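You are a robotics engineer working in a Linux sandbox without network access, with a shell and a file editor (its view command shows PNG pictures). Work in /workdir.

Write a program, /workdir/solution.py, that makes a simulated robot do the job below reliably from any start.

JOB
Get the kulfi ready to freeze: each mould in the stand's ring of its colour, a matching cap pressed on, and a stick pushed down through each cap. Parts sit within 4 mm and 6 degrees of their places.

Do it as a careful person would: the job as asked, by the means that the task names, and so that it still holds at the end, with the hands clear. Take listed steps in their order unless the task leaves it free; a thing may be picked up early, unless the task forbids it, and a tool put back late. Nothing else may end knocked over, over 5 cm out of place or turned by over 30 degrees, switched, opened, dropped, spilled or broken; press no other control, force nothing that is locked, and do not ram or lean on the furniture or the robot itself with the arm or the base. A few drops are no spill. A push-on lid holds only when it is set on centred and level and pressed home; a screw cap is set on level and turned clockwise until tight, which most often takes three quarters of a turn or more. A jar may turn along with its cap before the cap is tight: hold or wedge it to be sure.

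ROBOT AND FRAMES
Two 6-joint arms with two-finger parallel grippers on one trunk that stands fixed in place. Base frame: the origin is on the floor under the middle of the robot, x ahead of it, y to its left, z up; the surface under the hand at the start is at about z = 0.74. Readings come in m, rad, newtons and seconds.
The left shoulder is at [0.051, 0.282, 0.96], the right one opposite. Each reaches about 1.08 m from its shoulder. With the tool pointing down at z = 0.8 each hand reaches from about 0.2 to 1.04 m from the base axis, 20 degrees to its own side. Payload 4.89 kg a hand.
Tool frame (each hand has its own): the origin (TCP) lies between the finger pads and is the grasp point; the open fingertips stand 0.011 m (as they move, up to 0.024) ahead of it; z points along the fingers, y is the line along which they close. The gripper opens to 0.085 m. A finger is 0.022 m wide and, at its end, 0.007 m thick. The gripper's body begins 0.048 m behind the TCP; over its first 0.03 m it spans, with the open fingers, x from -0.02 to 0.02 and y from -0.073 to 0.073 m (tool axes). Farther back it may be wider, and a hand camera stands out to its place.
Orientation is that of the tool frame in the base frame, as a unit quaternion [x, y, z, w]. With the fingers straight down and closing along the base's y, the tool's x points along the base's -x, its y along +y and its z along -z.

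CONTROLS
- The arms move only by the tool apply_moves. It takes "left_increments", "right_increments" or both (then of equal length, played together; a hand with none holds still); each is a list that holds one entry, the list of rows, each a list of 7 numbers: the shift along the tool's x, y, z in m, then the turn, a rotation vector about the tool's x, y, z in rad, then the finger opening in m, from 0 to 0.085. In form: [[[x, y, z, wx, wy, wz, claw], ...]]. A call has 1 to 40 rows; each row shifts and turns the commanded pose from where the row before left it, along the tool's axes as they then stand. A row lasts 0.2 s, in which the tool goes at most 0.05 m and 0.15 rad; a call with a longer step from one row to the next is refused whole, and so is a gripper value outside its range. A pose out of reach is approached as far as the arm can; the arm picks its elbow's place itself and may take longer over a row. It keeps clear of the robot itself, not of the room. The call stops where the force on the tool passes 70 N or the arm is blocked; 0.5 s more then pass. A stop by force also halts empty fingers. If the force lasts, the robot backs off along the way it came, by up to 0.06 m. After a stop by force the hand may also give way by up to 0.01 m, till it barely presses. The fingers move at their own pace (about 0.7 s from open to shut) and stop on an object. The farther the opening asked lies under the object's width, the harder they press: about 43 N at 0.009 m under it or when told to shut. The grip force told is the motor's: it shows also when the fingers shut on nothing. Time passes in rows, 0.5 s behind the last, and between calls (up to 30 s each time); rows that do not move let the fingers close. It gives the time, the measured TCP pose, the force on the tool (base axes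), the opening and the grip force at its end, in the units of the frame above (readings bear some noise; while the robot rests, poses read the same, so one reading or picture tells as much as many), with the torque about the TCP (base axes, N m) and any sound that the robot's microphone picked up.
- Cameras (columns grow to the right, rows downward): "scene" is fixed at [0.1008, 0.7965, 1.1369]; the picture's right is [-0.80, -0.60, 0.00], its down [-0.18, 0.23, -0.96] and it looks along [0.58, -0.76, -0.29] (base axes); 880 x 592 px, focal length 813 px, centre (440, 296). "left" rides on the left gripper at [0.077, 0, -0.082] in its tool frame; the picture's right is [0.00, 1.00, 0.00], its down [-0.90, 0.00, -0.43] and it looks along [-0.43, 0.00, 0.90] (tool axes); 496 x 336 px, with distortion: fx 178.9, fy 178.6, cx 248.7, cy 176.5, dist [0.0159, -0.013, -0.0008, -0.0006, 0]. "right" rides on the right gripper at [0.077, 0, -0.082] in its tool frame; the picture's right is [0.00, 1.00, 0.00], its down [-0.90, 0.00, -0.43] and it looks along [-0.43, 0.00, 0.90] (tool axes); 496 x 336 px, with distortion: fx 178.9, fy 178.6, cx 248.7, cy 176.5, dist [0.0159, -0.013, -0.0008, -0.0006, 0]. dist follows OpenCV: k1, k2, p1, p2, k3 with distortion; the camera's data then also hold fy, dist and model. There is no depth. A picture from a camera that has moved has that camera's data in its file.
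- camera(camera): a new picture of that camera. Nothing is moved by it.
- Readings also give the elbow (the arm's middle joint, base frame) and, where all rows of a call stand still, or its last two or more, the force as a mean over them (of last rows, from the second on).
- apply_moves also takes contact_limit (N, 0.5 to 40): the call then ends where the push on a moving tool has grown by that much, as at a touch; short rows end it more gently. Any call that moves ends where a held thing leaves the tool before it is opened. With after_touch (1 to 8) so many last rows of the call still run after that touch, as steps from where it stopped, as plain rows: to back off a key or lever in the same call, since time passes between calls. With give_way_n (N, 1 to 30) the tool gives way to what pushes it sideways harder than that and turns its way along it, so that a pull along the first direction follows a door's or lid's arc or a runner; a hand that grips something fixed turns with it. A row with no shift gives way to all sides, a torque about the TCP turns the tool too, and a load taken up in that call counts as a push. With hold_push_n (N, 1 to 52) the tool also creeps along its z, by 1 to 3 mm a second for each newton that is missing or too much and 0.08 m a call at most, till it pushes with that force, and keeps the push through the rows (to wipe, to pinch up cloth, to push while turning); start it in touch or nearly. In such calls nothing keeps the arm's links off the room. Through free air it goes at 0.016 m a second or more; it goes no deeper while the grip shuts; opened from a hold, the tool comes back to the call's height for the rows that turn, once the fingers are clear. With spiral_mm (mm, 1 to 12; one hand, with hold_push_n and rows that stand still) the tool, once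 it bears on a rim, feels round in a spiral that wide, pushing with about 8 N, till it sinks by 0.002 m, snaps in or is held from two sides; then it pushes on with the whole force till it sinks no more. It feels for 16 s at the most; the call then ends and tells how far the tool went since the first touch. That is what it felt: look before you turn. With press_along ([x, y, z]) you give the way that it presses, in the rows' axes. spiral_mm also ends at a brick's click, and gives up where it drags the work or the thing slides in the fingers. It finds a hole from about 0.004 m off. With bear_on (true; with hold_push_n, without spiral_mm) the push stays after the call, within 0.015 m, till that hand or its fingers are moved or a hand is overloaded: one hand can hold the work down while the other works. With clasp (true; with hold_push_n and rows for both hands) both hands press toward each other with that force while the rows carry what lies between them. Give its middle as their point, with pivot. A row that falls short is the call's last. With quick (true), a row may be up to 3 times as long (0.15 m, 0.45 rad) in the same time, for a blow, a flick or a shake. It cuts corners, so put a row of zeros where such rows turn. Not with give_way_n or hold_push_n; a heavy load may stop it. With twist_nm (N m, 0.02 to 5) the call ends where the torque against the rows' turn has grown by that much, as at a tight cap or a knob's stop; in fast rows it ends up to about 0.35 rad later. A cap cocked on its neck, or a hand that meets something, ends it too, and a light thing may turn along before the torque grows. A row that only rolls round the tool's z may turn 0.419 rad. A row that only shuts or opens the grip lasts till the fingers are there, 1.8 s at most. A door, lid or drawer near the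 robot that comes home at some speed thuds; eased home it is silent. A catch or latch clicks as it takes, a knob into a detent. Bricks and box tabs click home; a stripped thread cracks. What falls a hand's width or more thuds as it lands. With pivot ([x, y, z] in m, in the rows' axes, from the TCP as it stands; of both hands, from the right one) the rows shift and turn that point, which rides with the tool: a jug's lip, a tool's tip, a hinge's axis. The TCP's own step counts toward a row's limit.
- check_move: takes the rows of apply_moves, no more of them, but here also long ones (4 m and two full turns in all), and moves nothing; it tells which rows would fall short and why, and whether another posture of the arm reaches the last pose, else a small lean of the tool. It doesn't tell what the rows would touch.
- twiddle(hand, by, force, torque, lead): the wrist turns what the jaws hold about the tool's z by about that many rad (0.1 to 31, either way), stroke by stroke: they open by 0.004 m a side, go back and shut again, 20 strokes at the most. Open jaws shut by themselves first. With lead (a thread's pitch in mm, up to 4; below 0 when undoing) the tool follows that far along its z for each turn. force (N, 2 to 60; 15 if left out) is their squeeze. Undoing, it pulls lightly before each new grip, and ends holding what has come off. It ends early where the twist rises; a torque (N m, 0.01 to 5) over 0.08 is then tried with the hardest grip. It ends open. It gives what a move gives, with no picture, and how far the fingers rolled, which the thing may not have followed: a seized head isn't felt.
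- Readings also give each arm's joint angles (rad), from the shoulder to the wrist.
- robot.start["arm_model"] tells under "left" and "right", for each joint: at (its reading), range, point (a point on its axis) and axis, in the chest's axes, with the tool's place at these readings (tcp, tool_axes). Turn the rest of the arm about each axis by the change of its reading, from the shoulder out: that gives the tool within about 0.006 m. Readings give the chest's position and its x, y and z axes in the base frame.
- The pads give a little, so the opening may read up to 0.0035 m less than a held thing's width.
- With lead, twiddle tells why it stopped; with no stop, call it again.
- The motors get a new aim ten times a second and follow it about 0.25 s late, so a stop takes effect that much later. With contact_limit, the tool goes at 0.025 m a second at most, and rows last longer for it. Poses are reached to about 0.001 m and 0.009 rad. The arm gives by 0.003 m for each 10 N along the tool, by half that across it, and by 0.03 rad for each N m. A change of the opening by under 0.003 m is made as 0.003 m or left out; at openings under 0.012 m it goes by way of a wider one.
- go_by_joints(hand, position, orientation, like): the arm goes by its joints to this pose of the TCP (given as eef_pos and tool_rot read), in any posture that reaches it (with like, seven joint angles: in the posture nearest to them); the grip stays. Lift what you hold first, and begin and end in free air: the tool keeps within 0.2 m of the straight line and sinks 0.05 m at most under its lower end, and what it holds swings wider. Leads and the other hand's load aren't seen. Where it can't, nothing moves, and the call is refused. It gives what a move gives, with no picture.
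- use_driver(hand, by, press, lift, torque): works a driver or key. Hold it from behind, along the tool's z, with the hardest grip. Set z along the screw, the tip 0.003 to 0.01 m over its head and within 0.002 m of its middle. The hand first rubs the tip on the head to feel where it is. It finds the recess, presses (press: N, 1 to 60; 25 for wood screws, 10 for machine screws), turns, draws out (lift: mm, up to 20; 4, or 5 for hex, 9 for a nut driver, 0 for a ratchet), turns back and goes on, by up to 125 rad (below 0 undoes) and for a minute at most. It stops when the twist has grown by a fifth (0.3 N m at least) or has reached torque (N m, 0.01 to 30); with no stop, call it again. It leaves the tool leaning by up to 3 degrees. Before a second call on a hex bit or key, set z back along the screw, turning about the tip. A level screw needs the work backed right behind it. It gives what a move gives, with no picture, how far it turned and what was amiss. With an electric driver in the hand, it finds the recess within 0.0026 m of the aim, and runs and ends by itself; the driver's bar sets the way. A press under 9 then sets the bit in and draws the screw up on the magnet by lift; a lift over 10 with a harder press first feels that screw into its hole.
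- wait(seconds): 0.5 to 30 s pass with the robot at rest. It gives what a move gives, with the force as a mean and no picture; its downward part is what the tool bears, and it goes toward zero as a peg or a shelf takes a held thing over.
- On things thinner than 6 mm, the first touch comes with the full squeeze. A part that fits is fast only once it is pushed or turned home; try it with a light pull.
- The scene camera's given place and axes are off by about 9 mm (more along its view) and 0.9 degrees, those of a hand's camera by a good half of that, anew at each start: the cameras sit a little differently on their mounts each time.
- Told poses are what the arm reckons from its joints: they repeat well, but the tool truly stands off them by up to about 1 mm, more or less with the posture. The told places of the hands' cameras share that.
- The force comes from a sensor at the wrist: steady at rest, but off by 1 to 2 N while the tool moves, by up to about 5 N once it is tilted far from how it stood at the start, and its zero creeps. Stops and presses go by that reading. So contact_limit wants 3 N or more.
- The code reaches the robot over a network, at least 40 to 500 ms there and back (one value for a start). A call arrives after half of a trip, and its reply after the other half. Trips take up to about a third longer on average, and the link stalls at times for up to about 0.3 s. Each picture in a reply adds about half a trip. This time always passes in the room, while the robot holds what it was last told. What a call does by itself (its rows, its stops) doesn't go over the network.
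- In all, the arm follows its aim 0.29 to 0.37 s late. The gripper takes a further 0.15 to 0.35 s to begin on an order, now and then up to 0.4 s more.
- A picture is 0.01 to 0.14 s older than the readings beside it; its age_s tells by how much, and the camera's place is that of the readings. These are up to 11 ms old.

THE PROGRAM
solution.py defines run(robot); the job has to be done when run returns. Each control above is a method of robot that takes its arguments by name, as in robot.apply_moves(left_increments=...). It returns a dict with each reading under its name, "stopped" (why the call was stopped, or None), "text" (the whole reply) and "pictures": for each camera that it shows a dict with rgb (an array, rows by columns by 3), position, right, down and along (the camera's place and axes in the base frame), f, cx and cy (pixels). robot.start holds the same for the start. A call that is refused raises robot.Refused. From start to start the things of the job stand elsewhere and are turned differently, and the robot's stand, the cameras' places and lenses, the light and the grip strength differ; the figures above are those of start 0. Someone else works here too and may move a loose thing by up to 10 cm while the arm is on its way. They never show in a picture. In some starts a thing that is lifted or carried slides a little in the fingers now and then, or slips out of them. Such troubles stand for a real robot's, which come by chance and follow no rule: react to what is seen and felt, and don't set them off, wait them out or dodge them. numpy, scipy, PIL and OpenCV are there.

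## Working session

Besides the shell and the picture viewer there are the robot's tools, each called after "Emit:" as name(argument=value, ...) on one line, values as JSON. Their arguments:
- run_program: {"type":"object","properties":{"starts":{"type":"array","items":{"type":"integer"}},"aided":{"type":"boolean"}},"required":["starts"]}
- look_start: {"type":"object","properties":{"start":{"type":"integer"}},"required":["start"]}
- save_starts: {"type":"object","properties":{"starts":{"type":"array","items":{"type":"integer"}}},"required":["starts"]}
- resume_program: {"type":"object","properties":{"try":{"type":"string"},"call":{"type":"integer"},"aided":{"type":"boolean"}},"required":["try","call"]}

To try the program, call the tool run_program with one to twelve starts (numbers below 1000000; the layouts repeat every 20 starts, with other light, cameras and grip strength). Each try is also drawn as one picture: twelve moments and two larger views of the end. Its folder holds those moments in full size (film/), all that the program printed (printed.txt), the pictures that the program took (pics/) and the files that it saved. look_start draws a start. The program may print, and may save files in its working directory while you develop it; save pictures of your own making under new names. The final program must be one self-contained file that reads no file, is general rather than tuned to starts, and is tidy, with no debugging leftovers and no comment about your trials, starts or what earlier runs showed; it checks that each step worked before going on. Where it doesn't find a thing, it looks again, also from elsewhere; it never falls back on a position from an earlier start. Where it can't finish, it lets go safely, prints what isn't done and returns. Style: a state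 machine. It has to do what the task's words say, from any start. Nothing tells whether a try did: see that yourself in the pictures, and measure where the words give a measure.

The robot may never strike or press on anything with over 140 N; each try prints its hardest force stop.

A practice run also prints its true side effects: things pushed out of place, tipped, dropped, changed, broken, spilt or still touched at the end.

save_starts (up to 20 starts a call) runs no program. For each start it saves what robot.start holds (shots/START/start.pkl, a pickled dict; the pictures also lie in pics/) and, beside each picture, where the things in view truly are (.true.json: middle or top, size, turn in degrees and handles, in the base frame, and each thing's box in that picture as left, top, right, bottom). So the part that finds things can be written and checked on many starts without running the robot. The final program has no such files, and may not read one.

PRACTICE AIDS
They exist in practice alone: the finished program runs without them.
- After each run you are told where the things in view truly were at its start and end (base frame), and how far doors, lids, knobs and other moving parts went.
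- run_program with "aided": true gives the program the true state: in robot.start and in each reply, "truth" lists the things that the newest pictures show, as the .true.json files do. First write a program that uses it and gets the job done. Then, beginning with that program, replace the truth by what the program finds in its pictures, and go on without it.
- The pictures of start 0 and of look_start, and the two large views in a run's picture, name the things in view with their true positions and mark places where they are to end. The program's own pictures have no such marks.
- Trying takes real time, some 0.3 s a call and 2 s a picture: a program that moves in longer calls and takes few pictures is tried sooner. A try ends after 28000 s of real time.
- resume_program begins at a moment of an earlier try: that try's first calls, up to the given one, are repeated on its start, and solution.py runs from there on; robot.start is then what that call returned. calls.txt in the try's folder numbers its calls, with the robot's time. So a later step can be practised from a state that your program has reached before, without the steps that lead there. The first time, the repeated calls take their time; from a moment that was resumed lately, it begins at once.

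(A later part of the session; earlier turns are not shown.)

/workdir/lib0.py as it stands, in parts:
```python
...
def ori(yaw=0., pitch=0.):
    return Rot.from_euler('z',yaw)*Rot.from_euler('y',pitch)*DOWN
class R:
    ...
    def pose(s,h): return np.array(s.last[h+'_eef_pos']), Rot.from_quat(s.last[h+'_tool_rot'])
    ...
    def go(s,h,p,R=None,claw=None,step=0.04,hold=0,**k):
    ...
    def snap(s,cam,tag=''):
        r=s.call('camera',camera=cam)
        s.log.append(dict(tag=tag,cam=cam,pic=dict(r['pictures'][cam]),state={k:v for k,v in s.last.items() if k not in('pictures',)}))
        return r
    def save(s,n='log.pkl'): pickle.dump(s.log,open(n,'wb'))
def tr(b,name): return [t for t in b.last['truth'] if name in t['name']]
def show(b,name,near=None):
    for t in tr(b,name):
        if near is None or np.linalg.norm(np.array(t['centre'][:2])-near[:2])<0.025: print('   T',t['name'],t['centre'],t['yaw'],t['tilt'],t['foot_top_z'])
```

```bash
cd /workdir && cat lib0.py > solution.py; cat >> solution.py <<'E'
def run(robot):
    b=R(robot); b.say=lambda h,r,*a: print('   ',*a[:2],r['clock'],(r['stopped'] or '')[:110],r.get('heard','')) if (r['stopped'] and 'as was asked' not in r['stopped']) or r.get('heard') else None
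    prev={}
    def look(h,tag):
        b.snap(h,tag)
        for i,t in enumerate(b.last['truth']): pass
    def inhand(h,name,tag):
        look(h,tag); p,Rm=b.pose(h)
        ts=tr(b,name)
        if not ts: print(tag,name,'not in view',b.last[h+'_grip_width']); return
        t=min(ts,key=lambda t:np.linalg.norm(np.array(t['centre'])-p+[0,0,.05]))
        print(b.last['clock'],tag,name,np.round(Rm.inv().apply(np.array(t['centre'])-p)*1000),t['tilt'],b.last[h+'_grip_width'],b.last[h+'_finger_force'],t['centre'])
    def near(name,xy):
        return min(tr(b,name),key=lambda t:np.linalg.norm(np.array(t['centre'][:2])-xy[:2]))
    def ring(k):
        st=tr(b,'stand')[0]; a=np.radians(st['yaw']+120+60*k); return np.array(st['centre'][:2])+0.062*np.array([np.cos(a),np.sin(a)]),a
    T0=list(robot.start['truth'])
    cols=['pink','green','orange']; h='left'
    b.go('right',[0.45,-0.5,1.0],ori(0))
    ms=[t for t in T0 if 'mould' in t['name']]
    for k in range(6):
        t=[t for t in ms if cols[k%3] in t['name']][0]; ms.remove(t); m=np.array(t['centre'])
        b.go(h,[m[0],m[1],0.90],ori(0),claw=0.058,hold=2); look(h,'pre'); m=np.array(near(t['name'],m)['centre'])
        b.go(h,[m[0],m[1],0.88])
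        b.go(h,[m[0],m[1],0.848],step=0.01,contact_limit=6)
        b.go(h,b.cmd[h][0],claw=0.038,hold=1); inhand(h,t['name'],'held')
        b.go(h,[m[0],m[1],0.96],step=0.02); inhand(h,t['name'],'lift')
        r,a=ring(k); yaw=(a+np.pi)%np.pi-np.pi/2
        b.go(h,[*r,0.96],ori(yaw),step=0.025); inhand(h,t['name'],'over'); r,a=ring(k)
        b.go(h,[*r,0.93]); inhand(h,t['name'],'over2'); r,a=ring(k)
        b.go(h,[*r,0.92])
        b.go(h,[*r,0.83],step=0.005,contact_limit=5)
        b.go(h,b.cmd[h][0],claw=0.058,hold=1)
        b.go(h,[*r,0.90]); look(h,'placed'); show(b,'mould',r); show(b,'stand')
    b.go(h,[0.45,0.5,1.0],ori(0)); h='right'
    for k in (3,4,5):
        name=cols[k%3]+' kulfi cap'; m=np.array([t for t in T0 if t['name']==name][0]['centre'])
        b.go(h,[m[0],m[1],0.92],ori(0),claw=0.028); look(h,'pre'); t=near(name,m); m=np.array(t['centre'])
        if t['tilt']>2: print('skip tilted',t); continue
        b.go(h,[m[0],m[1],0.80])
        b.go(h,[m[0],m[1],0.775],step=0.004,contact_limit=4)
        b.go(h,b.cmd[h][0]+[0,0,0.0005],claw=0.004,hold=2); inhand(h,name,'held')
        b.go(h,[m[0],m[1],0.90],step=0.02); inhand(h,name,'lift')
        r,a=ring(k)
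        b.go(h,[*r,0.90],step=0.025); inhand(h,name,'over'); r=np.array(near('mould',r)['centre'][:2])
        b.go(h,[*r,0.885],hold=1); inhand(h,name,'over2')
        b.go(h,[*r,0.85],step=0.003,contact_limit=4); print('touch',b.pose(h)[0])
        b.go(h,b.cmd[h][0],hold=8,hold_push_n=35); print('press',b.pose(h)[0],b.last[h+'_contact_force']); b.cmd[h]=(b.pose(h)[0],b.cmd[h][1])
        b.go(h,b.cmd[h][0],claw=0.028,hold=1); print('open',b.pose(h)[0])
        b.go(h,[*r,0.92]); print('up',b.pose(h)[0]); b.cmd[h]=(b.pose(h)[0],b.cmd[h][1]); look(h,'placed'); show(b,'cap',r)
    for k,t in enumerate([t for t in T0 if 'stick' in t['name']]):
        m=np.array(t['centre']); name='stick'
        b.go(h,[m[0],m[1],0.95],ori(0),claw=0.02); look(h,'pre'); m=np.array(near(name,m)['centre'])
        b.go(h,[m[0],m[1],0.91])
        b.go(h,[m[0],m[1],0.877],step=0.01,contact_limit=4)
        b.go(h,b.cmd[h][0],claw=0.0,hold=1); inhand(h,name,'held')
        b.go(h,[m[0],m[1],1.04],step=0.02); inhand(h,name,'lift')
        r,a=ring(k)
        b.go(h,[*r,1.04],step=0.025); inhand(h,name,'over'); r=np.array(near('mould',r)['centre'][:2])
        b.go(h,[*r,0.995],hold=1); inhand(h,name,'over2')
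        b.go(h,[*r,0.88],step=0.005,contact_limit=4); print('touch',b.pose(h)[0])
        if b.pose(h)[0][2]>0.95:
            q=b.go(h,b.cmd[h][0],hold=3,hold_push_n=8,spiral_mm=4); print('spiral',b.pose(h)[0],[l for l in q['text'].split('\n') if not l.startswith(('left','right','chest'))]); b.cmd[h]=(b.pose(h)[0],b.cmd[h][1])
            b.go(h,[*b.cmd[h][0][:2],0.88],step=0.005,contact_limit=4); print('touch',b.pose(h)[0])
        b.go(h,b.cmd[h][0],claw=0.02,hold=1)
        b.go(h,[*r,0.96]); b.cmd[h]=(b.pose(h)[0],b.cmd[h][1]); look(h,'placed'); show(b,'stick',r)
    b.save()
E
```

```text
(no output)
```

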